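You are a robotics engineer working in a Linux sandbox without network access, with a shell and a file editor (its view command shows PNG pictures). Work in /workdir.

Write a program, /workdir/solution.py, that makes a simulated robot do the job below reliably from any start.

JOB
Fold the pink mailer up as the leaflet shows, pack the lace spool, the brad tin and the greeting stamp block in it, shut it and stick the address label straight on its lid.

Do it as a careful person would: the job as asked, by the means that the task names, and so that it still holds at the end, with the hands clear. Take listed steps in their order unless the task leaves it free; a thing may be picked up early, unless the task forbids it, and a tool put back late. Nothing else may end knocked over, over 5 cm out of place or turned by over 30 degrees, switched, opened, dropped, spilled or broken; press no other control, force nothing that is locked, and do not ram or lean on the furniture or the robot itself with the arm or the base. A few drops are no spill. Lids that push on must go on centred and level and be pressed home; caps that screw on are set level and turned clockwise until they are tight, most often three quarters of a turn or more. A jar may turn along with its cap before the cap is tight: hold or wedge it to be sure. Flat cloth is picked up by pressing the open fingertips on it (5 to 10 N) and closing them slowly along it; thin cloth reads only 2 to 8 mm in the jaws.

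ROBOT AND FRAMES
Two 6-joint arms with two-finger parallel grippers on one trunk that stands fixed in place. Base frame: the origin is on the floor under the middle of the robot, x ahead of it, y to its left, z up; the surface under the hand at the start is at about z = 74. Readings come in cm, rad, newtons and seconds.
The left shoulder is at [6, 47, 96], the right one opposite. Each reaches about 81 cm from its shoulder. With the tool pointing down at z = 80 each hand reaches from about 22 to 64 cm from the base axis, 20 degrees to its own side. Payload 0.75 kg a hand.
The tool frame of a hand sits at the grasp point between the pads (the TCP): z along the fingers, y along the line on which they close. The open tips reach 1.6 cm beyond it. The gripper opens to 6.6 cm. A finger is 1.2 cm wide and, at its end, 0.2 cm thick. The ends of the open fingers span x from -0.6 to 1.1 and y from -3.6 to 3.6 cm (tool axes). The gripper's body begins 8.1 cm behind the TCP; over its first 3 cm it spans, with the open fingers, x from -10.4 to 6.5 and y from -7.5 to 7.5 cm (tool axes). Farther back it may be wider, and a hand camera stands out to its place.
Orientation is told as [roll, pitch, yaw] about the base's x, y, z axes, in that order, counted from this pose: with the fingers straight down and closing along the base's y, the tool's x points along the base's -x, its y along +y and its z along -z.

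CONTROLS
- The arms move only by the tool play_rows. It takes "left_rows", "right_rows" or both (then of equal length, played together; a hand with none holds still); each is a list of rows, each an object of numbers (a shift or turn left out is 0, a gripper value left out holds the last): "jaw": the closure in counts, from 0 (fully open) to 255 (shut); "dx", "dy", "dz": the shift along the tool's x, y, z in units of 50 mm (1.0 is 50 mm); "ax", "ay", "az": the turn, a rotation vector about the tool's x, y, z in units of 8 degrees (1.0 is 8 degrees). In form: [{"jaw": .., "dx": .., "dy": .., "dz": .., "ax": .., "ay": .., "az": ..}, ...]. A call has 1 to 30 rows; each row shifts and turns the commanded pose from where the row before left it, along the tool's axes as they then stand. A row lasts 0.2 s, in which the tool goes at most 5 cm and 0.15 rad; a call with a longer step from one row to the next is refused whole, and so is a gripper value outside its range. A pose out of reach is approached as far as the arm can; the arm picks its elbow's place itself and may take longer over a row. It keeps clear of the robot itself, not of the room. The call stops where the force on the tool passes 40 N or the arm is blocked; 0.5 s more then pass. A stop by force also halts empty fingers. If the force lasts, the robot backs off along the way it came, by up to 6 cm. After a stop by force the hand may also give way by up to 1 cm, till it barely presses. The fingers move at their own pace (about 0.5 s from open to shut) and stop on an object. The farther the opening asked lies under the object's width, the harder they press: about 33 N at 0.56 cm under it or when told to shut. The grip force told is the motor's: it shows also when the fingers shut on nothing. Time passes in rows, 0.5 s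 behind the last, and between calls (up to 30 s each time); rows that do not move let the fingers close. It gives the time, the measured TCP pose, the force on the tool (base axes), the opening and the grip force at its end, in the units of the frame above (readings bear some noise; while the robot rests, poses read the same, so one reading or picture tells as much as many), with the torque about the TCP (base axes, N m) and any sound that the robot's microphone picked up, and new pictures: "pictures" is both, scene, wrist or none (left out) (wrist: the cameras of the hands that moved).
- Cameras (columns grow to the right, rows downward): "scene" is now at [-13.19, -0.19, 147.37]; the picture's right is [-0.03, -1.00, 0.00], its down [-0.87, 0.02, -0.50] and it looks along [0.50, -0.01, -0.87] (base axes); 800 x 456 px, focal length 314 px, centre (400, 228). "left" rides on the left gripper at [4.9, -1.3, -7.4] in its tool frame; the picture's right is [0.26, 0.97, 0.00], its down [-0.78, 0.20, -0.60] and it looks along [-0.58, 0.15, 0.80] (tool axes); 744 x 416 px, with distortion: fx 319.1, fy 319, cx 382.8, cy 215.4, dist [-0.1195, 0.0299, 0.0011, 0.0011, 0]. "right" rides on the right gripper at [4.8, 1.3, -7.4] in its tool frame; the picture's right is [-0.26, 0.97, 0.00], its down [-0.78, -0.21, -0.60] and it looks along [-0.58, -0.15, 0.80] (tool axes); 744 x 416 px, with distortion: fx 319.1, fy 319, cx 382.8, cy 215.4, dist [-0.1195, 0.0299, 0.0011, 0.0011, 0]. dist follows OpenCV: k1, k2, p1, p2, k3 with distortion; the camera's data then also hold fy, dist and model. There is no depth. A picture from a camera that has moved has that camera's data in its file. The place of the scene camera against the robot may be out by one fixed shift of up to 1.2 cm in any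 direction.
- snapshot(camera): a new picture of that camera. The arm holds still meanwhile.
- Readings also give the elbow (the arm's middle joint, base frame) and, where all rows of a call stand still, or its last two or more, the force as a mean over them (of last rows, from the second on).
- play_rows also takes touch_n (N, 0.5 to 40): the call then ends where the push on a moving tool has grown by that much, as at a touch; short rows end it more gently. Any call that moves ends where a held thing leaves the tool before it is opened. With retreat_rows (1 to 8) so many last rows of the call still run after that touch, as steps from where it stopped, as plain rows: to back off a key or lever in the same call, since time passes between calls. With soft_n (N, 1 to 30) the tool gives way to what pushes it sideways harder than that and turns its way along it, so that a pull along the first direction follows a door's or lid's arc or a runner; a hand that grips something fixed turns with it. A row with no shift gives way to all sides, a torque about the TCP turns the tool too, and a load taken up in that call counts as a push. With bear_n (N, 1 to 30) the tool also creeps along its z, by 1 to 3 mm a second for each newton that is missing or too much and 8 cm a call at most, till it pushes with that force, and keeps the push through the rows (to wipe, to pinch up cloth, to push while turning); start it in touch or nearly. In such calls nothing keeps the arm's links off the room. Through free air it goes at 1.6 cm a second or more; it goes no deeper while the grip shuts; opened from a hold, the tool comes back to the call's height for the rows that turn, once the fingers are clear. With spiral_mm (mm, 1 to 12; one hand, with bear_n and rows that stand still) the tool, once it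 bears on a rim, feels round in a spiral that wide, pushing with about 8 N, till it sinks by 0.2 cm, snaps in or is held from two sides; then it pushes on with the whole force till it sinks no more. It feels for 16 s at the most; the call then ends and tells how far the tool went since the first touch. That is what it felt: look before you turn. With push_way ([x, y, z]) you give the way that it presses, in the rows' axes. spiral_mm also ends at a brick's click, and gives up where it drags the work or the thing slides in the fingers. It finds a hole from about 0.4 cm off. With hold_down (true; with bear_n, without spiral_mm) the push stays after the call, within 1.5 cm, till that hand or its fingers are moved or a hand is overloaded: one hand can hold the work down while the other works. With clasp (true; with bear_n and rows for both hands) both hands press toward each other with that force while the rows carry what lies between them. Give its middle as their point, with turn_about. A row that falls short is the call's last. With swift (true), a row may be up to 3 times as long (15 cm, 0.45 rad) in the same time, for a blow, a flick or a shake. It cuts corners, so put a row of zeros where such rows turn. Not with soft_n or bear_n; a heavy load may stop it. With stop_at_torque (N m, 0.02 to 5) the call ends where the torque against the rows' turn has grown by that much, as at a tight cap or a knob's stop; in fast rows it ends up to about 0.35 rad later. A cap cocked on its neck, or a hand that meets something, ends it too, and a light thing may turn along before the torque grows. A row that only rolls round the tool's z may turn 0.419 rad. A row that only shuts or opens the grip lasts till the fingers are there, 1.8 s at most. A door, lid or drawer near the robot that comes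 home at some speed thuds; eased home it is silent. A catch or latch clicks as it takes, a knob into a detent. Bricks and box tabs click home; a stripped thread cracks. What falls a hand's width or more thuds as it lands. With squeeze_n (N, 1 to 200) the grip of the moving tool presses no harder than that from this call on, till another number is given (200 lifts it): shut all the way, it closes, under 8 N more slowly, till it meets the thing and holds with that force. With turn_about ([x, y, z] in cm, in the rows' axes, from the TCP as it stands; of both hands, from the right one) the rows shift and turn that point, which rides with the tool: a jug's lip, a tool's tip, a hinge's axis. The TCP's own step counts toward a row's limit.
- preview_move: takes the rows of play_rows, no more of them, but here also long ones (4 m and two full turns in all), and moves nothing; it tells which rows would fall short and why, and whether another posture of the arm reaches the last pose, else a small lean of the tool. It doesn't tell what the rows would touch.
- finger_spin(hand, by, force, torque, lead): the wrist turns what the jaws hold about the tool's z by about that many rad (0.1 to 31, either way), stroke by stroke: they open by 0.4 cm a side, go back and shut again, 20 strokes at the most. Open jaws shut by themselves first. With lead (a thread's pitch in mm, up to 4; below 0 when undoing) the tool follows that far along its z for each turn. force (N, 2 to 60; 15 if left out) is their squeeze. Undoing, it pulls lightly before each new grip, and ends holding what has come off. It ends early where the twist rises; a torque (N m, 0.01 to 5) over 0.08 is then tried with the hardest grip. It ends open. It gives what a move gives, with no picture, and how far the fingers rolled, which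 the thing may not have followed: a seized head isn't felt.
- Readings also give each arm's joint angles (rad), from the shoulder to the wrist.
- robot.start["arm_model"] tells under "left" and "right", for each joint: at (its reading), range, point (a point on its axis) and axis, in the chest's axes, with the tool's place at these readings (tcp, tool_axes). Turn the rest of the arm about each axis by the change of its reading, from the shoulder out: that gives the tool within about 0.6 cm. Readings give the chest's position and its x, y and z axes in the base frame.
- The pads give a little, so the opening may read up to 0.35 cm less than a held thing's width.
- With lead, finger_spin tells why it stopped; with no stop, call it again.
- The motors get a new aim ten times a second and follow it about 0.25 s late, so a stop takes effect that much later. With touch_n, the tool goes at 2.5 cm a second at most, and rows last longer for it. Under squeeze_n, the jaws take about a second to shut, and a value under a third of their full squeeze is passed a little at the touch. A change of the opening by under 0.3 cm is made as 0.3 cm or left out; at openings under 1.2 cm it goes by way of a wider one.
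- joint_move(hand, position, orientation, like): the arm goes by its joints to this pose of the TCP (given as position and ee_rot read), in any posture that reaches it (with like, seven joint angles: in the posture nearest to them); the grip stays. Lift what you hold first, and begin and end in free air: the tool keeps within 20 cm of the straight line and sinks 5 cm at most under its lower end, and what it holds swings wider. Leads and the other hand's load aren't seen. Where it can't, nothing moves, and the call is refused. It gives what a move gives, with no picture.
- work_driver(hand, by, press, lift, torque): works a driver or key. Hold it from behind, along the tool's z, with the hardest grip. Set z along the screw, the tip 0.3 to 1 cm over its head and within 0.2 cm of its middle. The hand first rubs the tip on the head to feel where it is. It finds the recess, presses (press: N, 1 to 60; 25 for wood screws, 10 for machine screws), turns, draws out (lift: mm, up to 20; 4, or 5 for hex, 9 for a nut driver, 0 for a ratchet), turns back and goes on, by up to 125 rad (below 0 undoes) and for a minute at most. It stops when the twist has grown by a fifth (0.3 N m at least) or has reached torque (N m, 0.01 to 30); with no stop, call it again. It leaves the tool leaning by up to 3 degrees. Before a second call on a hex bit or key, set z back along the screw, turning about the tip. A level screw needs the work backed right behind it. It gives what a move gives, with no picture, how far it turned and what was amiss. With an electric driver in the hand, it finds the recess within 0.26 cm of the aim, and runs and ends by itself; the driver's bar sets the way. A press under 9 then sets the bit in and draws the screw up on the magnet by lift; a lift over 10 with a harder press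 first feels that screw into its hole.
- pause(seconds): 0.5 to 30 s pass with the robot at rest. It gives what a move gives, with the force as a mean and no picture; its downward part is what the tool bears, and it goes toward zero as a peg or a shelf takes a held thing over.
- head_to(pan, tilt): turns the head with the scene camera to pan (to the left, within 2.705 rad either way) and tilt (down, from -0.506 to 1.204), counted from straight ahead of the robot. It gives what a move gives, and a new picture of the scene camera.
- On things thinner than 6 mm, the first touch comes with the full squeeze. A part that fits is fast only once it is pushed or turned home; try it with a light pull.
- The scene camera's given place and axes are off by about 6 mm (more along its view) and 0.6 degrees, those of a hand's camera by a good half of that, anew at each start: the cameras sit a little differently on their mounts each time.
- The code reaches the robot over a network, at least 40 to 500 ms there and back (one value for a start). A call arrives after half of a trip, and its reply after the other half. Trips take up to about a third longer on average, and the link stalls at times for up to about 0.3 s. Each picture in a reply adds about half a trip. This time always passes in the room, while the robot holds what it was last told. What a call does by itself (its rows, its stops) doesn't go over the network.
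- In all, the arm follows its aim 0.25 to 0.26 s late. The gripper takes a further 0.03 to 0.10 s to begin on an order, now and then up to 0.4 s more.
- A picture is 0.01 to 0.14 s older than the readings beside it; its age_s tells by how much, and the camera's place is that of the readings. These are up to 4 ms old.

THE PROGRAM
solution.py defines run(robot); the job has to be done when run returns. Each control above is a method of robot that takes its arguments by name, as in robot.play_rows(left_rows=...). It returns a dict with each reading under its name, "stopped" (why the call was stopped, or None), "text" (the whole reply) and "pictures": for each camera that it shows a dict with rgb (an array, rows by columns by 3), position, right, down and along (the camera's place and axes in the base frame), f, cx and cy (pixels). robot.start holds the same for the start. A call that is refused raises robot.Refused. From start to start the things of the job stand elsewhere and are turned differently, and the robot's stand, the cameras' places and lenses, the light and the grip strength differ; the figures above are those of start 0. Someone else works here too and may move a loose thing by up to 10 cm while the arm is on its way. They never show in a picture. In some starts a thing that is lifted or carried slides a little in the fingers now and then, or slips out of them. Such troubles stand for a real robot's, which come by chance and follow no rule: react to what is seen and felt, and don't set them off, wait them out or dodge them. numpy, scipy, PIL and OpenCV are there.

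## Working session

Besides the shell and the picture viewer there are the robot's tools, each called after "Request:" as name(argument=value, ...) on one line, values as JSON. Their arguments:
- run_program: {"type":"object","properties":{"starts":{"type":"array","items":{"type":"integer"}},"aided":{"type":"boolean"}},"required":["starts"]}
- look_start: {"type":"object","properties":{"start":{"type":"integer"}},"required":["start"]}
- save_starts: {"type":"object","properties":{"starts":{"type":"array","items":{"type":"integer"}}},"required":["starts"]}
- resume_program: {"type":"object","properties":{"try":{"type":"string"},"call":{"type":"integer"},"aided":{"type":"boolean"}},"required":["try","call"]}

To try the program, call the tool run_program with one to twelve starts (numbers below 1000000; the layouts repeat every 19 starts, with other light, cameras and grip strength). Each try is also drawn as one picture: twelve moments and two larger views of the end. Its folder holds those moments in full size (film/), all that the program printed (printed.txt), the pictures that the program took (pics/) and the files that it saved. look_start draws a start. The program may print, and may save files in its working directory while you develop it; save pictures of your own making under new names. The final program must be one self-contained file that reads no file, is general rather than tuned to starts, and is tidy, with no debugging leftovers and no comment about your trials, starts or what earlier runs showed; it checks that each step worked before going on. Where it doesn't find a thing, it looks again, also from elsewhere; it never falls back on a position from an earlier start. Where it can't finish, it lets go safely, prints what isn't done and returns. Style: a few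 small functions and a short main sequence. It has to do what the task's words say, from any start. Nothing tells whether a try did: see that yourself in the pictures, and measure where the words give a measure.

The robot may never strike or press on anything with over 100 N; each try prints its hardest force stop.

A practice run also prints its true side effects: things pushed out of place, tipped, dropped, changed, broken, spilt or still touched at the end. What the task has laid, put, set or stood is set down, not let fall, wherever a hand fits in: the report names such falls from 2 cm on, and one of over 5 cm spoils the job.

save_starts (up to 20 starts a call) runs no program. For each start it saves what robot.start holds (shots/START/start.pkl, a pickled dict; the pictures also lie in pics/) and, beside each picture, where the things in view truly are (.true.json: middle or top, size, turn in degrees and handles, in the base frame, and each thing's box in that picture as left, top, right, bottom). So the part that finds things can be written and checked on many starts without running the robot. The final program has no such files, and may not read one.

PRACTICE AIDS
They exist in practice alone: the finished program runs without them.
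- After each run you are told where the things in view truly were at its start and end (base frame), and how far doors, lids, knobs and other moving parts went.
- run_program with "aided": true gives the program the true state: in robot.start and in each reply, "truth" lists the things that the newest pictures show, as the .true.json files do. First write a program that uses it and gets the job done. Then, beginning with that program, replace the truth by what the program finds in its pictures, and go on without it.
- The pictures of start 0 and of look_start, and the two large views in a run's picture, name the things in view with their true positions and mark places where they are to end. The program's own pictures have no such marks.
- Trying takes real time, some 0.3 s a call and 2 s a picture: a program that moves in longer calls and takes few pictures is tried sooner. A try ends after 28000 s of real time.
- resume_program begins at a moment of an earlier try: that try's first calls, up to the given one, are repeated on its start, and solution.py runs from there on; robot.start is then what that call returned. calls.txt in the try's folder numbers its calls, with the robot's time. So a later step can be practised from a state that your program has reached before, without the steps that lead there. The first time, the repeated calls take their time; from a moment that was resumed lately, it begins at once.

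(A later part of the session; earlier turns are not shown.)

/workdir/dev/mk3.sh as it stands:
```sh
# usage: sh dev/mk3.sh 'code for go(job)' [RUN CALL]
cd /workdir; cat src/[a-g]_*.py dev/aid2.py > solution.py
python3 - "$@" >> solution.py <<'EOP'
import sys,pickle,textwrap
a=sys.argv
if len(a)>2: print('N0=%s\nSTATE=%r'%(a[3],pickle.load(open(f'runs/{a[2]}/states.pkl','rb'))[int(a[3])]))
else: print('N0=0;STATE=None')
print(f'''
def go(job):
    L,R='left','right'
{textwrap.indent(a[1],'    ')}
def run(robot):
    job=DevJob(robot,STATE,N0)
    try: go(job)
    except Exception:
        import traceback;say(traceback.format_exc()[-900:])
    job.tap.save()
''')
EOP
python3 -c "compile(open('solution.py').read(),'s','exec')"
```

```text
truly, parts that move: pink mailer back wall turns from 90 (shut) to 0 (open) degrees: -0 at the start, -0 to 91.2 on the way, 90.9 at the end; pink mailer left back ear turns from 90 (shut) to 0 (open) degrees: 0 at the start, 0 to 154.4 on the way, 89.5 at the end; pink mailer lid turns from 90 (shut) to 0 (open) degrees: -0 at the start, -1.5 to 91.5 on the way, 91.5 at the end; pink mailer left lid wing turns from 90 (shut) to 0 (open) degrees: 0 at the start, 0 to 172 on the way, 103 at the end; pink mailer left outer wall turns from 90 (shut) to 0 (open) degrees: -0 at the start, -0 to 90.3 on the way, 89.6 at the end; pink mailer left wall top turns from 90 (shut) to 0 (open) degrees: 0 at the start, 0 to 98.2 on the way, 81.3 at the end; pink mailer right back ear turns from 90 (shut) to 0 (open) degrees: 0 at the start, 0 to 157.7 on the way, 89.5 at the end; pink mailer right lid wing turns from 90 (shut) to 0 (open) degrees: 0 at the start, -10.9 to 172 on the way, 102.9 at the end
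The mailer is folded, packed, shut and labelled.

start 60: the program ran to its end; ended at 1180 s after 481 calls; force stops 1, the hardest at 53 N; side effects: none; picture: runs/093_start60/film.png
truly, at the start (base frame, cm): pink mailer middle [31.2, -2.5, 74.1], turned -92.0 degrees; lace spool middle [29.0, 38.9, 75.3], turned 93.0 degrees; pink mailer inside top [31.6, -2.5, 74.3], turned -92.0 degrees; brad tin middle [29.5, 29.5, 75.3], turned -87.0 degrees; greeting stamp block middle [34.2, 34.5, 75.3], turned -87.0 degrees; address label middle [41.0, 34.8, 82.0], turned -87.0 degrees; pink mailer back wall middle [40.0, -2.7, 74.1], turned to -0.0 degrees (shut 90.0, open 0.0); pink mailer left back ear middle [40.2, 8.8, 74.1], turned to 0.0 degrees (shut 90.0, open 0.0); pink mailer left outer wall middle [31.6, 10.0, 74.1], turned to -0.0 degrees (shut 90.0, open 0.0); pink mailer front wall middle [22.4, -2.2, 74.1], turned to 0.0 degrees (shut 90.0, open 0.0); pink mailer lid middle [48.7, -2.9, 74.1], turned to -0.0 degrees (shut 90.0, open 0.0); pink mailer left wall top middle [31.7, 13.5, 74.1], turned to 0.0 degrees (shut 90.0, open 0.0); pink mailer right back ear middle [39.6, -14.2, 74.1], turned to 0.0 degrees (shut 90.0, open 0.0); pink mailer left front ear middle [22.9, 9.3, 74.1], turned to -0.0 degrees (shut 90.0, open 0.0); pink mailer left lid wing middle [49.0, 7.6, 74.1], turned to 0.0 degrees (shut 90.0, open 0.0); pink mailer right outer wall middle [30.9, -15.0, 74.1], turned to -0.0 degrees (shut 90.0, open 0.0)
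truly, at the end (base frame, cm): address label middle [39.4, -1.8, 80.4], turned -90.0 degrees; pink mailer right wall top middle [39.0, -8.8, 80.5], turned to 83.8 degrees (shut 90.0, open 0.0); pink mailer left wall top middle [39.1, 9.2, 80.5], turned to 81.5 degrees (shut 90.0, open 0.0); pink mailer right outer wall middle [39.0, -9.2, 77.3], turned to 89.6 degrees (shut 90.0, open 0.0); label feeder middle [45.3, 35.0, 78.2], turned -87.0 degrees; pink mailer left outer wall middle [39.1, 9.5, 77.3], turned to 89.6 degrees (shut 90.0, open 0.0); pink mailer right inner wall middle [39.0, -8.5, 77.4], turned to 95.5 degrees (shut 90.0, open 0.0); pink mailer left inner wall middle [39.1, 8.8, 77.5], turned to 97.8 degrees (shut 90.0, open 0.0); pink mailer right lid wing middle [39.1, -7.5, 77.9], turned to 102.9 degrees (shut 90.0, open 0.0); pink mailer left lid wing middle [39.2, 7.9, 78.0], turned to 102.9 degrees (shut 90.0, open 0.0); pink t-shirt middle [45.8, -35.5, 77.1], its own corners (two of the hem, then the upper outer ends) [[43.4, -38.3, 74.1], [44.4, -32.4, 74.1], [42.6, -24.2, 75.1], [50.4, -40.0, 74.1]], the middle of its top edge [47.4, -33.0, 79.8], 19% lying open; brown project board middle [39.2, 34.6, 74.2], turned -87.0 degrees; pink mailer lid middle [39.1, 0.2, 80.2], turned to 91.5 degrees (shut 90.0, open 0.0); pink mailer front wall middle [33.4, 0.2, 77.3], turned to 89.4 degrees (shut 90.0, open 0.0); pink mailer tuck flap middle [33.7, 0.2, 77.2], turned to 88.1 degrees (shut 90.0, open 0.0); pink mailer back wall middle [44.7, 0.1, 77.3], turned to 90.9 degrees (shut 90.0, open 0.0)
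truly, parts that move: pink mailer back wall turns from 90 (shut) to 0 (open) degrees: -0 at the start, -0 to 91.2 on the way, 90.9 at the end; pink mailer left back ear turns from 90 (shut) to 0 (open) degrees: 0 at the start, 0 to 150.3 on the way, 89.5 at the end; pink mailer left outer wall turns from 90 (shut) to 0 (open) degrees: -0 at the start, -0 to 90.4 on the way, 89.6 at the end; pink mailer front wall turns from 90 (shut) to 0 (open) degrees: 0 at the start, 0 to 153.8 on the way, 89.4 at the end; pink mailer lid turns from 90 (shut) to 0 (open) degrees: -0 at the start, -1.5 to 91.5 on the way, 91.5 at the end; pink mailer left wall top turns from 90 (shut) to 0 (open) degrees: 0 at the start, 0 to 98.3 on the way, 81.5 at the end; pink mailer right back ear turns from 90 (shut) to 0 (open) degrees: 0 at the start, 0 to 151.1 on the way, 89.5 at the end; pink mailer left front ear turns from 90 (shut) to 0 (open) degrees: -0 at the start, -54.8 to 150 on the way, 89.5 at the end
packing the stamp block: the fingers do not get round the stamp block
The mailer is folded, packed, shut and labelled.

start 61: the program ran to its end; ended at 1092 s after 455 calls; force stops 1, the hardest at 40 N; side effects: none; picture: runs/093_start61/film.png
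truly, at the start (base frame, cm): pink mailer middle [31.7, -9.6, 74.1], turned -78.0 degrees; lace spool middle [23.6, 29.9, 75.3], turned 92.0 degrees; pink mailer inside top [32.1, -9.5, 74.3], turned -78.0 degrees; brad tin middle [23.9, 20.5, 75.3], turned -88.0 degrees; greeting stamp block middle [28.7, 25.4, 75.3], turned -88.0 degrees; address label middle [35.6, 25.6, 82.0], turned -88.0 degrees; label feeder middle [39.6, 25.8, 78.2], turned -88.0 degrees; pink mailer back wall middle [40.3, -7.8, 74.1], turned to -0.0 degrees (shut 90.0, open 0.0); pink mailer left back ear middle [37.8, 3.4, 74.1], turned to 0.0 degrees (shut 90.0, open 0.0); pink mailer left outer wall middle [29.2, 2.7, 74.1], turned to -0.0 degrees (shut 90.0, open 0.0); brick chimney middle [40.5, 36.5, 75.7], turned -82.0 degrees; little street lamp middle [47.0, 38.0, 77.8], turned 90.0 degrees; pink mailer left wall top middle [28.4, 6.1, 74.1], turned to 0.0 degrees (shut 90.0, open 0.0); pink mailer front wall middle [23.1, -11.3, 74.1], turned to 0.0 degrees (shut 90.0, open 0.0); brown project board middle [33.5, 25.6, 74.2], turned -88.0 degrees; pink mailer lid middle [48.8, -6.0, 74.1], turned to -0.0 degrees (shut 90.0, open 0.0)
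truly, at the end (base frame, cm): address label middle [37.3, -2.0, 80.4], turned -89.0 degrees; label feeder middle [39.7, 25.8, 78.2], turned -88.0 degrees; pink mailer right wall top middle [37.5, -9.1, 80.5], turned to 84.9 degrees (shut 90.0, open 0.0); pink mailer left wall top middle [37.3, 9.0, 80.5], turned to 84.8 degrees (shut 90.0, open 0.0); brown project board middle [33.6, 25.6, 74.2], turned -88.0 degrees; pink mailer right outer wall middle [37.5, -9.4, 77.3], turned to 89.6 degrees (shut 90.0, open 0.0); pink mailer left outer wall middle [37.3, 9.3, 77.3], turned to 89.6 degrees (shut 90.0, open 0.0); pink mailer right inner wall middle [37.5, -8.7, 77.4], turned to 94.5 degrees (shut 90.0, open 0.0); pink mailer right lid wing middle [37.6, -7.7, 77.9], turned to 102.9 degrees (shut 90.0, open 0.0); pink mailer left inner wall middle [37.3, 8.6, 77.4], turned to 94.6 degrees (shut 90.0, open 0.0); pink mailer left lid wing middle [37.4, 7.6, 78.0], turned to 102.9 degrees (shut 90.0, open 0.0); brick chimney middle [40.5, 36.5, 75.7], turned -82.0 degrees; little street lamp middle [47.0, 38.0, 77.8], turned 90.0 degrees; pink mailer lid middle [37.4, 0.0, 80.2], turned to 91.5 degrees (shut 90.0, open 0.0); pink mailer back wall middle [43.0, 0.0, 77.3], turned to 90.9 degrees (shut 90.0, open 0.0); pink mailer front wall middle [31.7, -0.1, 77.3], turned to 89.4 degrees (shut 90.0, open 0.0)
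truly, parts that move: pink mailer back wall turns from 90 (shut) to 0 (open) degrees: -0 at the start, -0 to 91.2 on the way, 90.9 at the end; pink mailer left back ear turns from 90 (shut) to 0 (open) degrees: 0 at the start, 0 to 153.5 on the way, 89.5 at the end; pink mailer left outer wall turns from 90 (shut) to 0 (open) degrees: -0 at the start, -0 to 90.3 on the way, 89.6 at the end; pink mailer left wall top turns from 90 (shut) to 0 (open) degrees: 0 at the start, 0 to 98.2 on the way, 84.8 at the end; pink mailer front wall turns from 90 (shut) to 0 (open) degrees: 0 at the start, 0 to 155.9 on the way, 89.4 at the end; pink mailer lid turns from 90 (shut) to 0 (open) degrees: -0 at the start, -0.8 to 91.5 on the way, 91.5 at the end; pink mailer left inner wall turns from 90 (shut) to 0 (open) degrees: 0 at the start, 0 to 108.7 on the way, 94.6 at the end; pink mailer left lid wing turns from 90 (shut) to 0 (open) degrees: 0 at the start, 0 to 172 on the way, 102.9 at the end
The mailer is folded, packed, shut and labelled.

start 62: the program ran to its end; ended at 1203 s after 498 calls; force stops 2, the hardest at 40 N; side effects: none; picture: runs/093_start62/film.png
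truly, at the start (base frame, cm): pink mailer middle [28.7, -3.7, 74.1], turned -118.0 degrees; lace spool middle [31.9, 34.3, 75.3], turned 80.0 degrees; pink mailer inside top [29.1, -3.9, 74.3], turned -118.0 degrees; brad tin middle [30.2, 25.0, 75.3], turned -100.0 degrees; greeting stamp block middle [36.0, 28.8, 75.3], turned -100.0 degrees; address label middle [42.7, 27.6, 82.0], turned -100.0 degrees; pink mailer left back ear middle [41.8, 2.3, 74.1], turned to 0.0 degrees (shut 90.0, open 0.0); pink mailer back wall middle [36.5, -7.9, 74.1], turned to -0.0 degrees (shut 90.0, open 0.0); pink mailer left outer wall middle [34.7, 7.3, 74.1], turned to -0.0 degrees (shut 90.0, open 0.0); pink mailer left wall top middle [36.3, 10.3, 74.1], turned to 0.0 degrees (shut 90.0, open 0.0); brick chimney middle [45.5, 41.5, 75.7], turned -82.0 degrees; label feeder middle [46.7, 26.9, 78.2], turned -100.0 degrees; pink mailer left front ear middle [26.6, 10.5, 74.1], turned to -0.0 degrees (shut 90.0, open 0.0); pink mailer left lid wing middle [49.1, -2.8, 74.1], turned to 0.0 degrees (shut 90.0, open 0.0); pink mailer front wall middle [21.0, 0.5, 74.1], turned to 0.0 degrees (shut 90.0, open 0.0); pink mailer left inner wall middle [38.0, 13.4, 74.1], turned to 0.0 degrees (shut 90.0, open 0.0)
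truly, at the end (base frame, cm): address label middle [37.9, -1.6, 80.4], turned -88.0 degrees; pink mailer right wall top middle [37.7, -8.7, 80.5], turned to 88.5 degrees (shut 90.0, open 0.0); label feeder middle [46.7, 26.9, 78.2], turned -100.0 degrees; pink mailer left wall top middle [37.7, 9.4, 80.4], turned to 92.6 degrees (shut 90.0, open 0.0); pink mailer right outer wall middle [37.7, -9.0, 77.3], turned to 89.6 degrees (shut 90.0, open 0.0); brown project board middle [40.7, 27.9, 74.2], turned -100.0 degrees; pink mailer right inner wall middle [37.7, -8.3, 77.4], turned to 90.8 degrees (shut 90.0, open 0.0); pink mailer left outer wall middle [37.7, 9.7, 77.3], turned to 89.6 degrees (shut 90.0, open 0.0); pink mailer right lid wing middle [37.8, -7.3, 77.9], turned to 102.9 degrees (shut 90.0, open 0.0); pink mailer left inner wall middle [37.7, 9.0, 77.3], turned to 86.8 degrees (shut 90.0, open 0.0); pink mailer left lid wing middle [37.8, 8.0, 78.0], turned to 102.9 degrees (shut 90.0, open 0.0); pink t-shirt middle [45.8, -40.4, 77.3], its own corners (two of the hem, then the upper outer ends) [[43.4, -43.3, 74.1], [44.5, -37.4, 74.1], [42.8, -31.5, 74.1], [50.4, -45.0, 74.1]], the middle of its top edge [47.2, -37.7, 80.0], 19% lying open; pink mailer lid middle [37.8, 0.3, 80.2], turned to 91.5 degrees (shut 90.0, open 0.0); brick chimney middle [45.5, 41.5, 75.7], turned -82.0 degrees; pink mailer back wall middle [43.3, 0.4, 77.3], turned to 90.9 degrees (shut 90.0, open 0.0); pink mailer tuck flap middle [32.3, 0.3, 77.2], turned to 88.1 degrees (shut 90.0, open 0.0)
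truly, parts that move: pink mailer left back ear turns from 90 (shut) to 0 (open) degrees: 0 at the start, 0 to 155.8 on the way, 89.5 at the end; pink mailer back wall turns from 90 (shut) to 0 (open) degrees: -0 at the start, -0 to 91.2 on the way, 90.9 at the end; pink mailer left outer wall turns from 90 (shut) to 0 (open) degrees: -0 at the start, -0 to 90.4 on the way, 89.6 at the end; pink mailer left wall top turns from 90 (shut) to 0 (open) degrees: 0 at the start, 0 to 98.6 on the way, 92.6 at the end; pink mailer left front ear turns from 90 (shut) to 0 (open) degrees: -0 at the start, -63.9 to 149.7 on the way, 89.5 at the end; pink mailer left lid wing turns from 90 (shut) to 0 (open) degrees: 0 at the start, 0 to 172 on the way, 102.9 at the end; pink mailer front wall turns from 90 (shut) to 0 (open) degrees: 0 at the start, 0 to 156.5 on the way, 89.4 at the end; pink mailer left inner wall turns from 90 (shut) to 0 (open) degrees: 0 at the start, 0 to 110.3 on the way, 86.8 at the end
The mailer is folded, packed, shut and labelled.

start 63: the program ran to its end; ended at 500 s after 193 calls; force stops 0; side effects: none; picture: runs/093_start63/film.png
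truly, at the start (base frame, cm): pink mailer middle [27.6, -1.4, 74.1], turned -75.0 degrees; lace spool middle [26.2, 35.4, 75.3], turned 85.0 degrees; pink mailer inside top [28.0, -1.3, 74.3], turned -75.0 degrees; brad tin middle [25.5, 26.0, 75.3], turned -95.0 degrees; greeting stamp block middle [30.8, 30.3, 75.3], turned -95.0 degrees; address label middle [37.6, 29.8, 82.0], turned -95.0 degrees; pink mailer back wall middle [36.1, 0.9, 74.1], turned to -0.0 degrees (shut 90.0, open 0.0); pink mailer lid middle [44.5, 3.1, 74.1], turned to -0.0 degrees (shut 90.0, open 0.0); pink mailer left back ear middle [33.1, 12.0, 74.1], turned to 0.0 degrees (shut 90.0, open 0.0); pink mailer right back ear middle [38.9, -10.3, 74.1], turned to 0.0 degrees (shut 90.0, open 0.0); pink mailer left lid wing middle [41.8, 13.3, 74.1], turned to 0.0 degrees (shut 90.0, open 0.0); pink mailer left outer wall middle [24.4, 10.7, 74.1], turned to -0.0 degrees (shut 90.0, open 0.0); pink mailer right lid wing middle [47.2, -7.1, 74.1], turned to 0.0 degrees (shut 90.0, open 0.0); pink mailer right outer wall middle [30.8, -13.4, 74.1], turned to -0.0 degrees (shut 90.0, open 0.0); pink mailer left wall top middle [23.5, 14.1, 74.1], turned to 0.0 degrees (shut 90.0, open 0.0); pink mailer front wall middle [19.1, -3.6, 74.1], turned to 0.0 degrees (shut 90.0, open 0.0)
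truly, at the end (base frame, cm): pink mailer middle [36.8, -5.7, 74.2], turned -88.0 degrees; lace spool middle [26.2, 35.4, 75.3], turned 85.0 degrees; pink mailer inside top [37.2, -5.7, 74.3], turned -88.0 degrees; brad tin middle [25.5, 26.0, 75.3], turned -95.0 degrees; greeting stamp block middle [30.8, 30.3, 75.3], turned -95.0 degrees; address label middle [37.6, 29.8, 82.0], turned -95.0 degrees; pink mailer right inner wall middle [37.7, -25.1, 74.2], turned to 0.0 degrees (shut 90.0, open 0.0); pink mailer left inner wall middle [36.0, 13.7, 74.2], turned to -0.0 degrees (shut 90.0, open 0.0); label feeder middle [41.7, 29.5, 78.2], turned -95.0 degrees; pink mailer right wall top middle [37.5, -21.7, 74.2], turned to -0.0 degrees (shut 90.0, open 0.0); pink mailer left wall top middle [36.1, 10.3, 74.2], turned to -0.0 degrees (shut 90.0, open 0.0); pink mailer right front ear middle [33.6, -15.1, 77.5], turned to 85.2 degrees (shut 90.0, open 0.0); pink t-shirt middle [40.8, -40.4, 77.3], its own corners (two of the hem, then the upper outer ends) [[38.4, -43.3, 74.1], [39.5, -37.4, 74.1], [37.8, -31.5, 74.1], [45.4, -45.0, 74.1]], the middle of its top edge [42.2, -37.7, 80.0], 19% lying open; pink mailer right outer wall middle [37.4, -18.2, 74.2], turned to 0.0 degrees (shut 90.0, open 0.0); pink mailer left front ear middle [28.9, 5.0, 76.9], turned to -34.2 degrees (shut 90.0, open 0.0); pink mailer left outer wall middle [36.3, 6.8, 74.2], turned to 0.0 degrees (shut 90.0, open 0.0)
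truly, parts that move: pink mailer back wall turns from 90 (shut) to 0 (open) degrees: -0 at the start, -0 to -0 on the way, -0 at the end; pink mailer lid turns from 90 (shut) to 0 (open) degrees: -0 at the start, -0 to -0 on the way, 0 at the end; pink mailer left back ear turns from 90 (shut) to 0 (open) degrees: 0 at the start, 0 to 0.1 on the way, 0.1 at the end; pink mailer right back ear turns from 90 (shut) to 0 (open) degrees: 0 at the start, 0 to 160.6 on the way, 96.2 at the end; pink mailer left lid wing turns from 90 (shut) to 0 (open) degrees: 0 at the start, 0 to 0.1 on the way, 0.1 at the end; pink mailer left outer wall turns from 90 (shut) to 0 (open) degrees: -0 at the start, -0 to 0.1 on the way, 0 at the end; pink mailer right lid wing turns from 90 (shut) to 0 (open) degrees: 0 at the start, 0 to 0.1 on the way, 0.1 at the end; pink mailer right outer wall turns from 90 (shut) to 0 (open) degrees: -0 at the start, -0 to 0.1 on the way, 0 at the end
the right back ear: the right back ear springs back too far
the right back ear: the right back ear springs back too far
the right back ear: the right back ear springs back too far
the right back ear: the right back ear springs back too far
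Not done: the right back ear, the left front ear, the left back ear, squaring the front wall, the back wall, the left side, the right side, packing the stamp block, packing the brad tin, packing the lace spool, the tuck flap, the right wing, the left wing, shutting the lid, the label, pressing the label on

start 64: the program ran to its end; ended at 1089 s after 468 calls; force stops 1, the hardest at 49 N; side effects: none; picture: runs/093_start64/film.png
truly, at the start (base frame, cm): pink mailer middle [27.9, -1.7, 74.1], turned -64.0 degrees; lace spool middle [29.5, 39.1, 75.3], turned 83.0 degrees; pink mailer inside top [28.2, -1.5, 74.3], turned -64.0 degrees; brad tin middle [28.4, 29.8, 75.3], turned -97.0 degrees; greeting stamp block middle [33.9, 33.8, 75.3], turned -97.0 degrees; address label middle [40.7, 33.0, 82.0], turned -97.0 degrees; pink mailer back wall middle [35.8, 2.2, 74.1], turned to -0.0 degrees (shut 90.0, open 0.0); pink mailer left outer wall middle [22.3, 9.5, 74.1], turned to -0.0 degrees (shut 90.0, open 0.0); pink mailer left back ear middle [30.5, 12.5, 74.1], turned to 0.0 degrees (shut 90.0, open 0.0); pink mailer left wall top middle [20.7, 12.6, 74.1], turned to 0.0 degrees (shut 90.0, open 0.0); pink mailer front wall middle [20.0, -5.6, 74.1], turned to 0.0 degrees (shut 90.0, open 0.0); pink mailer left inner wall middle [19.2, 15.7, 74.1], turned to 0.0 degrees (shut 90.0, open 0.0); pink mailer lid middle [43.5, 6.1, 74.1], turned to -0.0 degrees (shut 90.0, open 0.0); pink mailer left lid wing middle [38.8, 15.5, 74.1], turned to 0.0 degrees (shut 90.0, open 0.0); pink mailer right back ear middle [40.7, -8.1, 74.1], turned to 0.0 degrees (shut 90.0, open 0.0); pink mailer right outer wall middle [33.4, -12.9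, 74.1], turned to -0.0 degrees (shut 90.0, open 0.0)
truly, at the end (base frame, cm): pink mailer middle [39.0, 0.6, 74.1], turned -89.0 degrees; address label middle [39.2, -1.1, 80.4], turned -88.0 degrees; pink mailer left wall top middle [38.8, 9.7, 80.5], turned to 81.4 degrees (shut 90.0, open 0.0); pink mailer right wall top middle [39.2, -8.4, 80.5], turned to 86.1 degrees (shut 90.0, open 0.0); label feeder middle [44.7, 32.6, 78.2], turned -97.0 degrees; pink mailer left outer wall middle [38.8, 10.0, 77.3], turned to 89.6 degrees (shut 90.0, open 0.0); pink mailer right outer wall middle [39.2, -8.7, 77.3], turned to 89.6 degrees (shut 90.0, open 0.0); pink mailer left inner wall middle [38.8, 9.3, 77.5], turned to 97.8 degrees (shut 90.0, open 0.0); pink mailer left lid wing middle [38.9, 8.3, 78.0], turned to 102.9 degrees (shut 90.0, open 0.0); pink mailer right inner wall middle [39.2, -8.0, 77.4], turned to 93.3 degrees (shut 90.0, open 0.0); pink mailer right lid wing middle [39.3, -7.0, 77.9], turned to 102.8 degrees (shut 90.0, open 0.0); brown project board middle [38.7, 33.3, 74.2], turned -97.0 degrees; pink t-shirt middle [45.9, -35.6, 77.1], its own corners (two of the hem, then the upper outer ends) [[43.4, -38.3, 74.1], [44.4, -32.4, 74.1], [42.4, -24.1, 74.3], [50.4, -40.0, 74.1]], the middle of its top edge [47.6, -33.0, 79.5], 20% lying open; pink mailer lid middle [39.1, 0.7, 80.2], turned to 91.5 degrees (shut 90.0, open 0.0); pink mailer front wall middle [33.3, 0.5, 77.3], turned to 89.4 degrees (shut 90.0, open 0.0); pink mailer tuck flap middle [33.6, 0.5, 77.2], turned to 88.1 degrees (shut 90.0, open 0.0)
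truly, parts that move: pink mailer back wall turns from 90 (shut) to 0 (open) degrees: -0 at the start, -0 to 91.2 on the way, 90.9 at the end; pink mailer left outer wall turns from 90 (shut) to 0 (open) degrees: -0 at the start, -0 to 90.4 on the way, 89.6 at the end; pink mailer left back ear turns from 90 (shut) to 0 (open) degrees: 0 at the start, 0 to 154.5 on the way, 89.5 at the end; pink mailer left wall top turns from 90 (shut) to 0 (open) degrees: 0 at the start, 0 to 98.1 on the way, 81.4 at the end; pink mailer front wall turns from 90 (shut) to 0 (open) degrees: 0 at the start, 0 to 156.5 on the way, 89.4 at the end; pink mailer left inner wall turns from 90 (shut) to 0 (open) degrees: 0 at the start, 0 to 109.5 on the way, 97.8 at the end; pink mailer lid turns from 90 (shut) to 0 (open) degrees: -0 at the start, -1.7 to 91.5 on the way, 91.5 at the end; pink mailer left lid wing turns from 90 (shut) to 0 (open) degrees: 0 at the start, 0 to 172 on the way, 102.9 at the end
The mailer is folded, packed, shut and labelled.

start 65: the program ran to its end; ended at 1087 s after 480 calls; force stops 2, the hardest at 46 N; side effects: none; picture: runs/093_start65/film.png
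truly, at the start (base frame, cm): pink mailer middle [26.3, -1.1, 74.1], turned -110.0 degrees; lace spool middle [30.7, 39.5, 75.3], turned 84.0 degrees; pink mailer inside top [26.7, -1.3, 74.3], turned -110.0 degrees; brad tin middle [29.7, 30.1, 75.3], turned -96.0 degrees; greeting stamp block middle [35.2, 34.2, 75.3], turned -96.0 degrees; address label middle [42.0, 33.5, 82.0], turned -96.0 degrees; pink mailer left outer wall middle [30.6, 10.6, 74.1], turned to -0.0 degrees (shut 90.0, open 0.0); pink mailer back wall middle [34.6, -4.1, 74.1], turned to -0.0 degrees (shut 90.0, open 0.0); pink mailer left back ear middle [38.4, 6.7, 74.1], turned to 0.0 degrees (shut 90.0, open 0.0); pink mailer front wall middle [18.1, 1.9, 74.1], turned to 0.0 degrees (shut 90.0, open 0.0); pink mailer left wall top middle [31.8, 13.9, 74.1], turned to 0.0 degrees (shut 90.0, open 0.0); pink mailer left front ear middle [22.1, 12.6, 74.1], turned to -0.0 degrees (shut 90.0, open 0.0); brick chimney middle [40.5, 46.5, 75.7], turned -82.0 degrees; pink mailer left inner wall middle [33.0, 17.1, 74.1], turned to 0.0 degrees (shut 90.0, open 0.0); little shop counter middle [41.0, 54.5, 75.7], turned -85.0 degrees; little street lamp middle [47.0, 48.0, 77.8], turned 90.0 degrees
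truly, at the end (base frame, cm): address label middle [40.4, -1.3, 80.4], turned -88.0 degrees; pink mailer left wall top middle [39.8, 9.6, 80.5], turned to 81.6 degrees (shut 90.0, open 0.0); pink mailer right wall top middle [40.2, -8.5, 80.5], turned to 81.2 degrees (shut 90.0, open 0.0); label feeder middle [46.0, 33.0, 78.2], turned -96.0 degrees; pink mailer right outer wall middle [40.2, -8.8, 77.3], turned to 89.6 degrees (shut 90.0, open 0.0); pink mailer left outer wall middle [39.8, 9.9, 77.3], turned to 89.6 degrees (shut 90.0, open 0.0); pink t-shirt middle [40.9, -35.6, 77.1], its own corners (two of the hem, then the upper outer ends) [[38.4, -38.3, 74.1], [39.4, -32.4, 74.1], [38.2, -23.2, 75.0], [45.4, -40.0, 74.1]], the middle of its top edge [42.2, -33.8, 79.9], 20% lying open; pink mailer right inner wall middle [40.2, -8.1, 77.5], turned to 98.1 degrees (shut 90.0, open 0.0); pink mailer left inner wall middle [39.8, 9.2, 77.5], turned to 97.7 degrees (shut 90.0, open 0.0); pink mailer left lid wing middle [39.9, 8.2, 78.0], turned to 103.0 degrees (shut 90.0, open 0.0); pink mailer right lid wing middle [40.3, -7.1, 77.9], turned to 102.9 degrees (shut 90.0, open 0.0); brown project board middle [39.9, 33.7, 74.2], turned -96.0 degrees; pink mailer lid middle [40.0, 0.6, 80.2], turned to 91.5 degrees (shut 90.0, open 0.0); pink mailer front wall middle [34.3, 0.4, 77.3], turned to 89.4 degrees (shut 90.0, open 0.0); pink mailer tuck flap middle [34.6, 0.4, 77.2], turned to 88.1 degrees (shut 90.0, open 0.0); pink mailer back wall middle [45.6, 0.7, 77.3], turned to 90.9 degrees (shut 90.0, open 0.0)
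truly, parts that move: pink mailer left outer wall turns from 90 (shut) to 0 (open) degrees: -0 at the start, -0 to 90.3 on the way, 89.6 at the end; pink mailer back wall turns from 90 (shut) to 0 (open) degrees: -0 at the start, -0 to 91.2 on the way, 90.9 at the end; pink mailer left back ear turns from 90 (shut) to 0 (open) degrees: 0 at the start, 0 to 152.2 on the way, 89.5 at the end; pink mailer front wall turns from 90 (shut) to 0 (open) degrees: 0 at the start, 0 to 154.1 on the way, 89.4 at the end; pink mailer left wall top turns from 90 (shut) to 0 (open) degrees: 0 at the start, 0 to 98.3 on the way, 81.6 at the end; pink mailer left front ear turns from 90 (shut) to 0 (open) degrees: -0 at the start, -56 to 146.2 on the way, 89.5 at the end; pink mailer left inner wall turns from 90 (shut) to 0 (open) degrees: 0 at the start, 0 to 109.2 on the way, 97.7 at the end; pink mailer left lid wing turns from 90 (shut) to 0 (open) degrees: 0 at the start, 0 to 172 on the way, 103 at the end
The mailer is folded, packed, shut and labelled.

start 66: the program ran to its end; ended at 1020 s after 443 calls; force stops 2, the hardest at 56 N; side effects: none; picture: runs/093_start66/film.png
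truly, at the start (base frame, cm): pink mailer middle [30.3, -11.5, 74.1], turned -107.0 degrees; lace spool middle [37.8, 30.4, 75.3], turned 90.0 degrees; pink mailer inside top [30.7, -11.6, 74.3], turned -107.0 degrees; brad tin middle [37.8, 21.0, 75.3], turned -90.0 degrees; greeting stamp block middle [42.8, 25.8, 75.3], turned -90.0 degrees; address label middle [49.6, 25.8, 82.0], turned -90.0 degrees; brick chimney middle [50.5, 36.5, 75.7], turned -82.0 degrees; little shop counter middle [51.0, 44.5, 75.7], turned -85.0 degrees; little street lamp middle [57.0, 38.0, 77.8], turned 90.0 degrees; label feeder middle [53.7, 25.8, 78.2], turned -90.0 degrees; little dress form middle [51.0, 52.0, 77.5], turned 90.0 degrees; brown project board middle [47.6, 25.8, 74.2], turned -90.0 degrees; little rose pot middle [57.5, 45.8, 75.6], turned 90.0 degrees; pink mailer left front ear middle [25.4, 2.1, 74.1], turned to -0.0 degrees (shut 90.0, open 0.0); pink mailer left outer wall middle [34.0, 0.5, 74.1], turned to -0.0 degrees (shut 90.0, open 0.0); pink mailer left wall top middle [35.0, 3.8, 74.1], turned to 0.0 degrees (shut 90.0, open 0.0)
truly, at the end (base frame, cm): pink mailer middle [37.0, 0.1, 74.1], turned -88.0 degrees; address label middle [37.3, -1.5, 80.4], turned -87.0 degrees; pink mailer left wall top middle [36.7, 9.1, 80.5], turned to 81.1 degrees (shut 90.0, open 0.0); pink mailer right wall top middle [37.3, -8.9, 80.5], turned to 80.4 degrees (shut 90.0, open 0.0); pink mailer left outer wall middle [36.7, 9.5, 77.3], turned to 89.6 degrees (shut 90.0, open 0.0); pink mailer right outer wall middle [37.3, -9.2, 77.3], turned to 89.6 degrees (shut 90.0, open 0.0); pink mailer left inner wall middle [36.7, 8.8, 77.5], turned to 98.1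 degrees (shut 90.0, open 0.0); pink mailer right inner wall middle [37.3, -8.5, 77.5], turned to 98.8 degrees (shut 90.0, open 0.0); pink mailer left lid wing middle [36.9, 7.8, 78.0], turned to 102.9 degrees (shut 90.0, open 0.0); pink mailer right lid wing middle [37.4, -7.5, 77.9], turned to 102.8 degrees (shut 90.0, open 0.0); brown project board middle [47.6, 25.8, 74.2], turned -90.0 degrees; label feeder middle [53.7, 25.8, 78.2], turned -90.0 degrees; pink mailer lid middle [37.1, 0.1, 80.2], turned to 91.5 degrees (shut 90.0, open 0.0); brick chimney middle [50.5, 36.5, 75.7], turned -82.0 degrees; pink mailer back wall middle [42.6, 0.3, 77.3], turned to 90.9 degrees (shut 90.0, open 0.0); pink mailer tuck flap middle [31.6, 0.0, 77.2], turned to 88.1 degrees (shut 90.0, open 0.0)
truly, parts that move: pink mailer left front ear turns from 90 (shut) to 0 (open) degrees: -0 at the start, -68.4 to 152.5 on the way, 89.5 at the end; pink mailer left outer wall turns from 90 (shut) to 0 (open) degrees: -0 at the start, -0 to 90.4 on the way, 89.6 at the end; pink mailer left wall top turns from 90 (shut) to 0 (open) degrees: 0 at the start, 0 to 98.2 on the way, 81.1 at the end; pink mailer left inner wall turns from 90 (shut) to 0 (open) degrees: 0 at the start, 0 to 110.4 on the way, 98.1 at the end; pink mailer left back ear turns from 90 (shut) to 0 (open) degrees: 0 at the start, 0 to 150.3 on the way, 89.5 at the end; pink mailer front wall turns from 90 (shut) to 0 (open) degrees: -0 at the start, -0 to 157.9 on the way, 89.4 at the end; pink mailer left lid wing turns from 90 (shut) to 0 (open) degrees: 0 at the start, 0 to 172 on the way, 102.9 at the end; pink mailer right back ear turns from 90 (shut) to 0 (open) degrees: 0 at the start, -0.1 to 162.1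 on the way, 89.5 at the end
The mailer is folded, packed, shut and labelled.

start 69: the program ran to its end; ended at 1239 s after 518 calls; force stops 4, the hardest at 57 N; side effects: none; picture: runs/093_start69/film.png
truly, at the start (base frame, cm): pink mailer middle [25.0, -5.9, 74.1], turned -91.0 degrees; lace spool middle [35.8, 34.5, 75.3], turned 83.0 degrees; pink mailer inside top [25.4, -5.9, 74.3], turned -91.0 degrees; brad tin middle [34.6, 25.1, 75.3], turned -97.0 degrees; greeting stamp block middle [40.2, 29.2, 75.3], turned -97.0 degrees; address label middle [47.0, 28.3, 82.0], turned -97.0 degrees; pink mailer left back ear middle [33.8, 5.5, 74.1], turned to 0.0 degrees (shut 90.0, open 0.0); pink mailer back wall middle [33.8, -6.0, 74.1], turned to -0.0 degrees (shut 90.0, open 0.0); pink mailer left lid wing middle [42.6, 4.4, 74.1], turned to 0.0 degrees (shut 90.0, open 0.0); brick chimney middle [45.5, 41.5, 75.7], turned -82.0 degrees; pink mailer lid middle [42.4, -6.1, 74.1], turned to -0.0 degrees (shut 90.0, open 0.0); pink mailer left outer wall middle [25.2, 6.6, 74.1], turned to -0.0 degrees (shut 90.0, open 0.0); little street lamp middle [52.0, 43.0, 77.8], turned 90.0 degrees; little shop counter middle [46.0, 49.5, 75.7], turned -85.0 degrees; pink mailer left wall top middle [25.2, 10.1, 74.1], turned to 0.0 degrees (shut 90.0, open 0.0); pink mailer left inner wall middle [25.3, 13.5, 74.1], turned to 0.0 degrees (shut 90.0, open 0.0)
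truly, at the end (base frame, cm): address label middle [38.7, -1.8, 80.4], turned -87.0 degrees; pink mailer right wall top middle [39.0, -9.1, 80.5], turned to 80.6 degrees (shut 90.0, open 0.0); pink mailer left wall top middle [38.5, 9.0, 80.5], turned to 81.9 degrees (shut 90.0, open 0.0); pink mailer right outer wall middle [39.0, -9.4, 77.3], turned to 89.6 degrees (shut 90.0, open 0.0); pink mailer right inner wall middle [39.0, -8.7, 77.5], turned to 98.6 degrees (shut 90.0, open 0.0); pink mailer left outer wall middle [38.5, 9.3, 77.3], turned to 89.6 degrees (shut 90.0, open 0.0); label feeder middle [51.0, 27.8, 78.2], turned -97.0 degrees; pink mailer right lid wing middle [39.1, -7.7, 77.9], turned to 102.9 degrees (shut 90.0, open 0.0); pink mailer left inner wall middle [38.5, 8.6, 77.4], turned to 97.4 degrees (shut 90.0, open 0.0); pink mailer left lid wing middle [38.7, 7.6, 78.0], turned to 102.9 degrees (shut 90.0, open 0.0); brown project board middle [44.9, 28.6, 74.2], turned -97.0 degrees; pink t-shirt middle [45.8, -40.5, 77.3], its own corners (two of the hem, then the upper outer ends) [[43.4, -43.3, 74.1], [44.4, -37.4, 74.1], [42.9, -31.5, 74.1], [50.4, -45.0, 74.1]], the middle of its top edge [47.2, -37.8, 80.0], 19% lying open; pink mailer lid middle [38.8, -0.1, 80.2], turned to 91.5 degrees (shut 90.0, open 0.0); brick chimney middle [45.5, 41.5, 75.7], turned -82.0 degrees; pink mailer front wall middle [33.1, -0.2, 77.3], turned to 89.4 degrees (shut 90.0, open 0.0); pink mailer tuck flap middle [33.4, -0.2, 77.2], turned to 88.1 degrees (shut 90.0, open 0.0)
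truly, parts that move: pink mailer left back ear turns from 90 (shut) to 0 (open) degrees: 0 at the start, 0 to 159 on the way, 89.5 at the end; pink mailer back wall turns from 90 (shut) to 0 (open) degrees: -0 at the start, -0 to 91.2 on the way, 90.9 at the end; pink mailer left lid wing turns from 90 (shut) to 0 (open) degrees: 0 at the start, 0 to 172 on the way, 102.9 at the end; pink mailer lid turns from 90 (shut) to 0 (open) degrees: -0 at the start, -0.9 to 91.5 on the way, 91.5 at the end; pink mailer left outer wall turns from 90 (shut) to 0 (open) degrees: -0 at the start, -0 to 90.4 on the way, 89.6 at the end; pink mailer left wall top turns from 90 (shut) to 0 (open) degrees: 0 at the start, 0 to 98.5 on the way, 81.9 at the end; pink mailer left inner wall turns from 90 (shut) to 0 (open) degrees: 0 at the start, 0 to 110.2 on the way, 97.4 at the end; pink mailer tuck flap turns from 90 (shut) to 0 (open) degrees: -0 at the start, -0.1 to 115.2 on the way, 88.1 at the end
the right back ear: the right back ear springs back too far
the right back ear: the right back ear springs back too far
The mailer is folded, packed, shut and labelled.

start 72: the program ran to its end; ended at 1149 s after 457 calls; force stops 0; side effects: none; picture: runs/093_start72/film.png
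truly, at the start (base frame, cm): pink mailer middle [31.2, -8.0, 74.1], turned -115.0 degrees; lace spool middle [33.9, 35.7, 75.3], turned 78.0 degrees; pink mailer inside top [31.6, -8.2, 74.3], turned -115.0 degrees; brad tin middle [32.0, 26.5, 75.3], turned -102.0 degrees; greeting stamp block middle [37.8, 30.1, 75.3], turned -102.0 degrees; address label middle [44.5, 28.7, 82.0], turned -102.0 degrees; pink mailer left outer wall middle [36.4, 3.4, 74.1], turned to -0.0 degrees (shut 90.0, open 0.0); pink mailer left wall top middle [37.9, 6.5, 74.1], turned to 0.0 degrees (shut 90.0, open 0.0); pink mailer left front ear middle [28.1, 6.1, 74.1], turned to -0.0 degrees (shut 90.0, open 0.0); pink mailer left back ear middle [43.9, -1.2, 74.1], turned to 0.0 degrees (shut 90.0, open 0.0); pink mailer left inner wall middle [39.3, 9.7, 74.1], turned to 0.0 degrees (shut 90.0, open 0.0); pink mailer front wall middle [23.2, -4.3, 74.1], turned to 0.0 degrees (shut 90.0, open 0.0); pink mailer back wall middle [39.2, -11.7, 74.1], turned to -0.0 degrees (shut 90.0, open 0.0); pink mailer left lid wing middle [51.5, -5.7, 74.1], turned to 0.0 degrees (shut 90.0, open 0.0); pink mailer lid middle [47.1, -15.3, 74.1], turned to -0.0 degrees (shut 90.0, open 0.0); pink mailer right outer wall middle [26.0, -19.4, 74.1], turned to -0.0 degrees (shut 90.0, open 0.0)
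truly, at the end (base frame, cm): pink mailer middle [39.7, 0.3, 74.1], turned -91.0 degrees; address label middle [39.9, -1.6, 80.4], turned -89.0 degrees; pink mailer left wall top middle [39.8, 9.3, 80.5], turned to 83.5 degrees (shut 90.0, open 0.0); pink mailer right wall top middle [39.6, -8.8, 80.5], turned to 80.6 degrees (shut 90.0, open 0.0); label feeder middle [48.6, 27.9, 78.2], turned -101.0 degrees; pink mailer left outer wall middle [39.8, 9.6, 77.3], turned to 89.6 degrees (shut 90.0, open 0.0); pink mailer left inner wall middle [39.8, 8.9, 77.4], turned to 95.8 degrees (shut 90.0, open 0.0); pink mailer right outer wall middle [39.6, -9.1, 77.3], turned to 89.6 degrees (shut 90.0, open 0.0); pink mailer left lid wing middle [39.9, 7.9, 78.0], turned to 102.9 degrees (shut 90.0, open 0.0); brown project board middle [42.6, 29.1, 74.2], turned -101.0 degrees; pink mailer right inner wall middle [39.6, -8.4, 77.5], turned to 98.7 degrees (shut 90.0, open 0.0); pink mailer right lid wing middle [39.7, -7.4, 78.0], turned to 103.0 degrees (shut 90.0, open 0.0); pink t-shirt middle [45.8, -40.4, 77.3], its own corners (two of the hem, then the upper outer ends) [[43.4, -43.3, 74.1], [44.4, -37.4, 74.1], [42.8, -31.5, 74.1], [50.4, -45.0, 74.1]], the middle of its top edge [47.2, -37.7, 80.0], 19% lying open; pink mailer lid middle [39.7, 0.3, 80.2], turned to 91.5 degrees (shut 90.0, open 0.0); brick chimney middle [45.5, 41.5, 75.7], turned -82.0 degrees; pink mailer front wall middle [34.0, 0.3, 77.3], turned to 89.4 degrees (shut 90.0, open 0.0)
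truly, parts that move: pink mailer left outer wall turns from 90 (shut) to 0 (open) degrees: -0 at the start, -0 to 90.4 on the way, 89.6 at the end; pink mailer left wall top turns from 90 (shut) to 0 (open) degrees: 0 at the start, 0 to 98.2 on the way, 83.5 at the end; pink mailer left front ear turns from 90 (shut) to 0 (open) degrees: -0 at the start, -63.3 to 150.3 on the way, 89.5 at the end; pink mailer left back ear turns from 90 (shut) to 0 (open) degrees: 0 at the start, 0 to 154.7 on the way, 89.5 at the end; pink mailer left inner wall turns from 90 (shut) to 0 (open) degrees: 0 at the start, 0 to 110.9 on the way, 95.8 at the end; pink mailer front wall turns from 90 (shut) to 0 (open) degrees: 0 at the start, 0 to 156.3 on the way, 89.4 at the end; pink mailer back wall turns from 90 (shut) to 0 (open) degrees: -0 at the start, -0 to 91.2 on the way, 90.9 at the end; pink mailer left lid wing turns from 90 (shut) to 0 (open) degrees: 0 at the start, 0 to 172 on the way, 102.9 at the end
The mailer is folded, packed, shut and labelled.
```

```bash
cd /workdir && cp solution.py dev/final_093.py
sh dev/mk3.sh 'steps(job,0,5)'
```

```text
(no output)
```

Request:
run_program(starts=[63,69], aided=true)

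```text
start 63: the program ran to its end; ended at 497 s after 193 calls; force stops 0; side effects: none; picture: runs/094_start63/film.png
truly, at the start (base frame, cm): pink mailer middle [27.6, -1.4, 74.1], turned -75.0 degrees; lace spool middle [26.2, 35.4, 75.3], turned 85.0 degrees; pink mailer inside top [28.0, -1.3, 74.3], turned -75.0 degrees; brad tin middle [25.5, 26.0, 75.3], turned -95.0 degrees; greeting stamp block middle [30.8, 30.3, 75.3], turned -95.0 degrees; address label middle [37.6, 29.8, 82.0], turned -95.0 degrees; pink mailer back wall middle [36.1, 0.9, 74.1], turned to -0.0 degrees (shut 90.0, open 0.0); pink mailer lid middle [44.5, 3.1, 74.1], turned to -0.0 degrees (shut 90.0, open 0.0); pink mailer left back ear middle [33.1, 12.0, 74.1], turned to 0.0 degrees (shut 90.0, open 0.0); pink mailer right back ear middle [38.9, -10.3, 74.1], turned to 0.0 degrees (shut 90.0, open 0.0); pink mailer left lid wing middle [41.8, 13.3, 74.1], turned to 0.0 degrees (shut 90.0, open 0.0); pink mailer left outer wall middle [24.4, 10.7, 74.1], turned to -0.0 degrees (shut 90.0, open 0.0); pink mailer right lid wing middle [47.2, -7.1, 74.1], turned to 0.0 degrees (shut 90.0, open 0.0); pink mailer right outer wall middle [30.8, -13.4, 74.1], turned to -0.0 degrees (shut 90.0, open 0.0); pink mailer left wall top middle [23.5, 14.1, 74.1], turned to 0.0 degrees (shut 90.0, open 0.0); pink mailer front wall middle [19.1, -3.6, 74.1], turned to 0.0 degrees (shut 90.0, open 0.0)
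truly, at the end (base frame, cm): pink mailer middle [36.7, -5.7, 74.2], turned -87.0 degrees; lace spool middle [26.2, 35.4, 75.3], turned 85.0 degrees; pink mailer inside top [37.1, -5.7, 74.3], turned -87.0 degrees; brad tin middle [25.5, 26.0, 75.3], turned -95.0 degrees; greeting stamp block middle [30.8, 30.3, 75.3], turned -95.0 degrees; address label middle [37.6, 29.8, 82.0], turned -95.0 degrees; pink mailer right inner wall middle [37.8, -25.1, 74.2], turned to 0.0 degrees (shut 90.0, open 0.0); pink mailer left inner wall middle [35.6, 13.6, 74.2], turned to 0.0 degrees (shut 90.0, open 0.0); label feeder middle [41.7, 29.5, 78.2], turned -95.0 degrees; pink mailer right wall top middle [37.6, -21.7, 74.2], turned to -0.0 degrees (shut 90.0, open 0.0); pink mailer left wall top middle [35.8, 10.2, 74.2], turned to -0.0 degrees (shut 90.0, open 0.0); pink mailer right front ear middle [33.6, -15.1, 77.5], turned to 86.4 degrees (shut 90.0, open 0.0); pink t-shirt middle [40.8, -40.4, 77.3], its own corners (two of the hem, then the upper outer ends) [[38.4, -43.3, 74.1], [39.5, -37.4, 74.1], [37.8, -31.5, 74.1], [45.4, -45.0, 74.1]], the middle of its top edge [42.2, -37.7, 80.0], 19% lying open; pink mailer right outer wall middle [37.4, -18.2, 74.2], turned to 0.0 degrees (shut 90.0, open 0.0); pink mailer left outer wall middle [36.0, 6.7, 74.2], turned to 0.0 degrees (shut 90.0, open 0.0); pink mailer left front ear middle [28.6, 4.9, 76.9], turned to -34.5 degrees (shut 90.0, open 0.0)
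truly, parts that move: pink mailer back wall turns from 90 (shut) to 0 (open) degrees: -0 at the start, -0 to -0 on the way, 0 at the end; pink mailer lid turns from 90 (shut) to 0 (open) degrees: -0 at the start, -0 to -0 on the way, -0 at the end; pink mailer left back ear turns from 90 (shut) to 0 (open) degrees: 0 at the start, 0 to 0 on the way, 0 at the end; pink mailer right back ear turns from 90 (shut) to 0 (open) degrees: 0 at the start, 0 to 160.5 on the way, 96.3 at the end; pink mailer left lid wing turns from 90 (shut) to 0 (open) degrees: 0 at the start, 0 to 0 on the way, 0 at the end; pink mailer left outer wall turns from 90 (shut) to 0 (open) degrees: -0 at the start, -0 to -0 on the way, 0 at the end; pink mailer right lid wing turns from 90 (shut) to 0 (open) degrees: 0 at the start, 0 to 0 on the way, 0 at the end; pink mailer right outer wall turns from 90 (shut) to 0 (open) degrees: -0 at the start, -0 to 0.1 on the way, 0 at the end
the right back ear: the right back ear springs back too far
the right back ear: the right back ear springs back too far
the right back ear: the right back ear springs back too far
the right back ear: the right back ear springs back too far
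NOT DONE the right back ear

start 69: the program ran to its end; ended at 306 s after 123 calls; force stops 0; side effects: swap box back is still touched; picture: runs/094_start69/film.png
truly, at the start (base frame, cm): pink mailer middle [25.0, -5.9, 74.1], turned -91.0 degrees; lace spool middle [35.8, 34.5, 75.3], turned 83.0 degrees; pink mailer inside top [25.4, -5.9, 74.3], turned -91.0 degrees; brad tin middle [34.6, 25.1, 75.3], turned -97.0 degrees; greeting stamp block middle [40.2, 29.2, 75.3], turned -97.0 degrees; address label middle [47.0, 28.3, 82.0], turned -97.0 degrees; pink mailer left back ear middle [33.8, 5.5, 74.1], turned to 0.0 degrees (shut 90.0, open 0.0); pink mailer back wall middle [33.8, -6.0, 74.1], turned to -0.0 degrees (shut 90.0, open 0.0); pink mailer left lid wing middle [42.6, 4.4, 74.1], turned to 0.0 degrees (shut 90.0, open 0.0); brick chimney middle [45.5, 41.5, 75.7], turned -82.0 degrees; pink mailer lid middle [42.4, -6.1, 74.1], turned to -0.0 degrees (shut 90.0, open 0.0); pink mailer left outer wall middle [25.2, 6.6, 74.1], turned to -0.0 degrees (shut 90.0, open 0.0); little street lamp middle [52.0, 43.0, 77.8], turned 90.0 degrees; little shop counter middle [46.0, 49.5, 75.7], turned -85.0 degrees; pink mailer left wall top middle [25.2, 10.1, 74.1], turned to 0.0 degrees (shut 90.0, open 0.0); pink mailer left inner wall middle [25.3, 13.5, 74.1], turned to 0.0 degrees (shut 90.0, open 0.0)
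truly, at the end (base frame, cm): pink mailer middle [37.4, -6.8, 74.2], turned -87.0 degrees; lace spool middle [35.8, 34.5, 75.3], turned 83.0 degrees; pink mailer inside top [37.8, -6.8, 74.3], turned -87.0 degrees; brad tin middle [34.6, 25.1, 75.3], turned -97.0 degrees; greeting stamp block middle [40.2, 29.2, 75.3], turned -97.0 degrees; pink mailer back wall middle [46.2, -6.4, 74.1], turned to -0.0 degrees (shut 90.0, open 0.0); pink mailer left back ear middle [45.5, 5.1, 74.2], turned to 0.1 degrees (shut 90.0, open 0.0); pink mailer lid middle [54.8, -6.0, 74.1], turned to 0.0 degrees (shut 90.0, open 0.0); pink mailer right back ear middle [46.5, -15.3, 76.7], turned to 90.4 degrees (shut 90.0, open 0.0); pink mailer left outer wall middle [36.8, 5.7, 74.2], turned to 0.0 degrees (shut 90.0, open 0.0); pink mailer left lid wing middle [54.4, 4.6, 74.2], turned to 0.0 degrees (shut 90.0, open 0.0); pink mailer front wall middle [31.3, -7.1, 77.2], turned to 81.9 degrees (shut 90.0, open 0.0); pink mailer left wall top middle [36.6, 9.1, 74.2], turned to -0.0 degrees (shut 90.0, open 0.0); pink mailer right front ear middle [34.3, -16.2, 77.5], turned to 85.2 degrees (shut 90.0, open 0.0); pink mailer right lid wing middle [55.4, -16.5, 74.2], turned to 0.1 degrees (shut 90.0, open 0.0); pink mailer right outer wall middle [38.0, -19.3, 74.2], turned to 0.0 degrees (shut 90.0, open 0.0)
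truly, parts that move: pink mailer left back ear turns from 90 (shut) to 0 (open) degrees: 0 at the start, 0 to 0.1 on the way, 0.1 at the end; pink mailer back wall turns from 90 (shut) to 0 (open) degrees: -0 at the start, -0 to -0 on the way, -0 at the end; pink mailer left lid wing turns from 90 (shut) to 0 (open) degrees: 0 at the start, 0 to 0.1 on the way, 0 at the end; pink mailer lid turns from 90 (shut) to 0 (open) degrees: -0 at the start, -0 to -0 on the way, 0 at the end; pink mailer left outer wall turns from 90 (shut) to 0 (open) degrees: -0 at the start, -0 to 0.1 on the way, 0 at the end; pink mailer left wall top turns from 90 (shut) to 0 (open) degrees: 0 at the start, 0 to 0 on the way, -0 at the end; pink mailer left inner wall turns from 90 (shut) to 0 (open) degrees: 0 at the start, 0 to 0 on the way, -0 at the end; pink mailer tuck flap turns from 90 (shut) to 0 (open) degrees: -0 at the start, -0 to -0 on the way, 0 at the end
```

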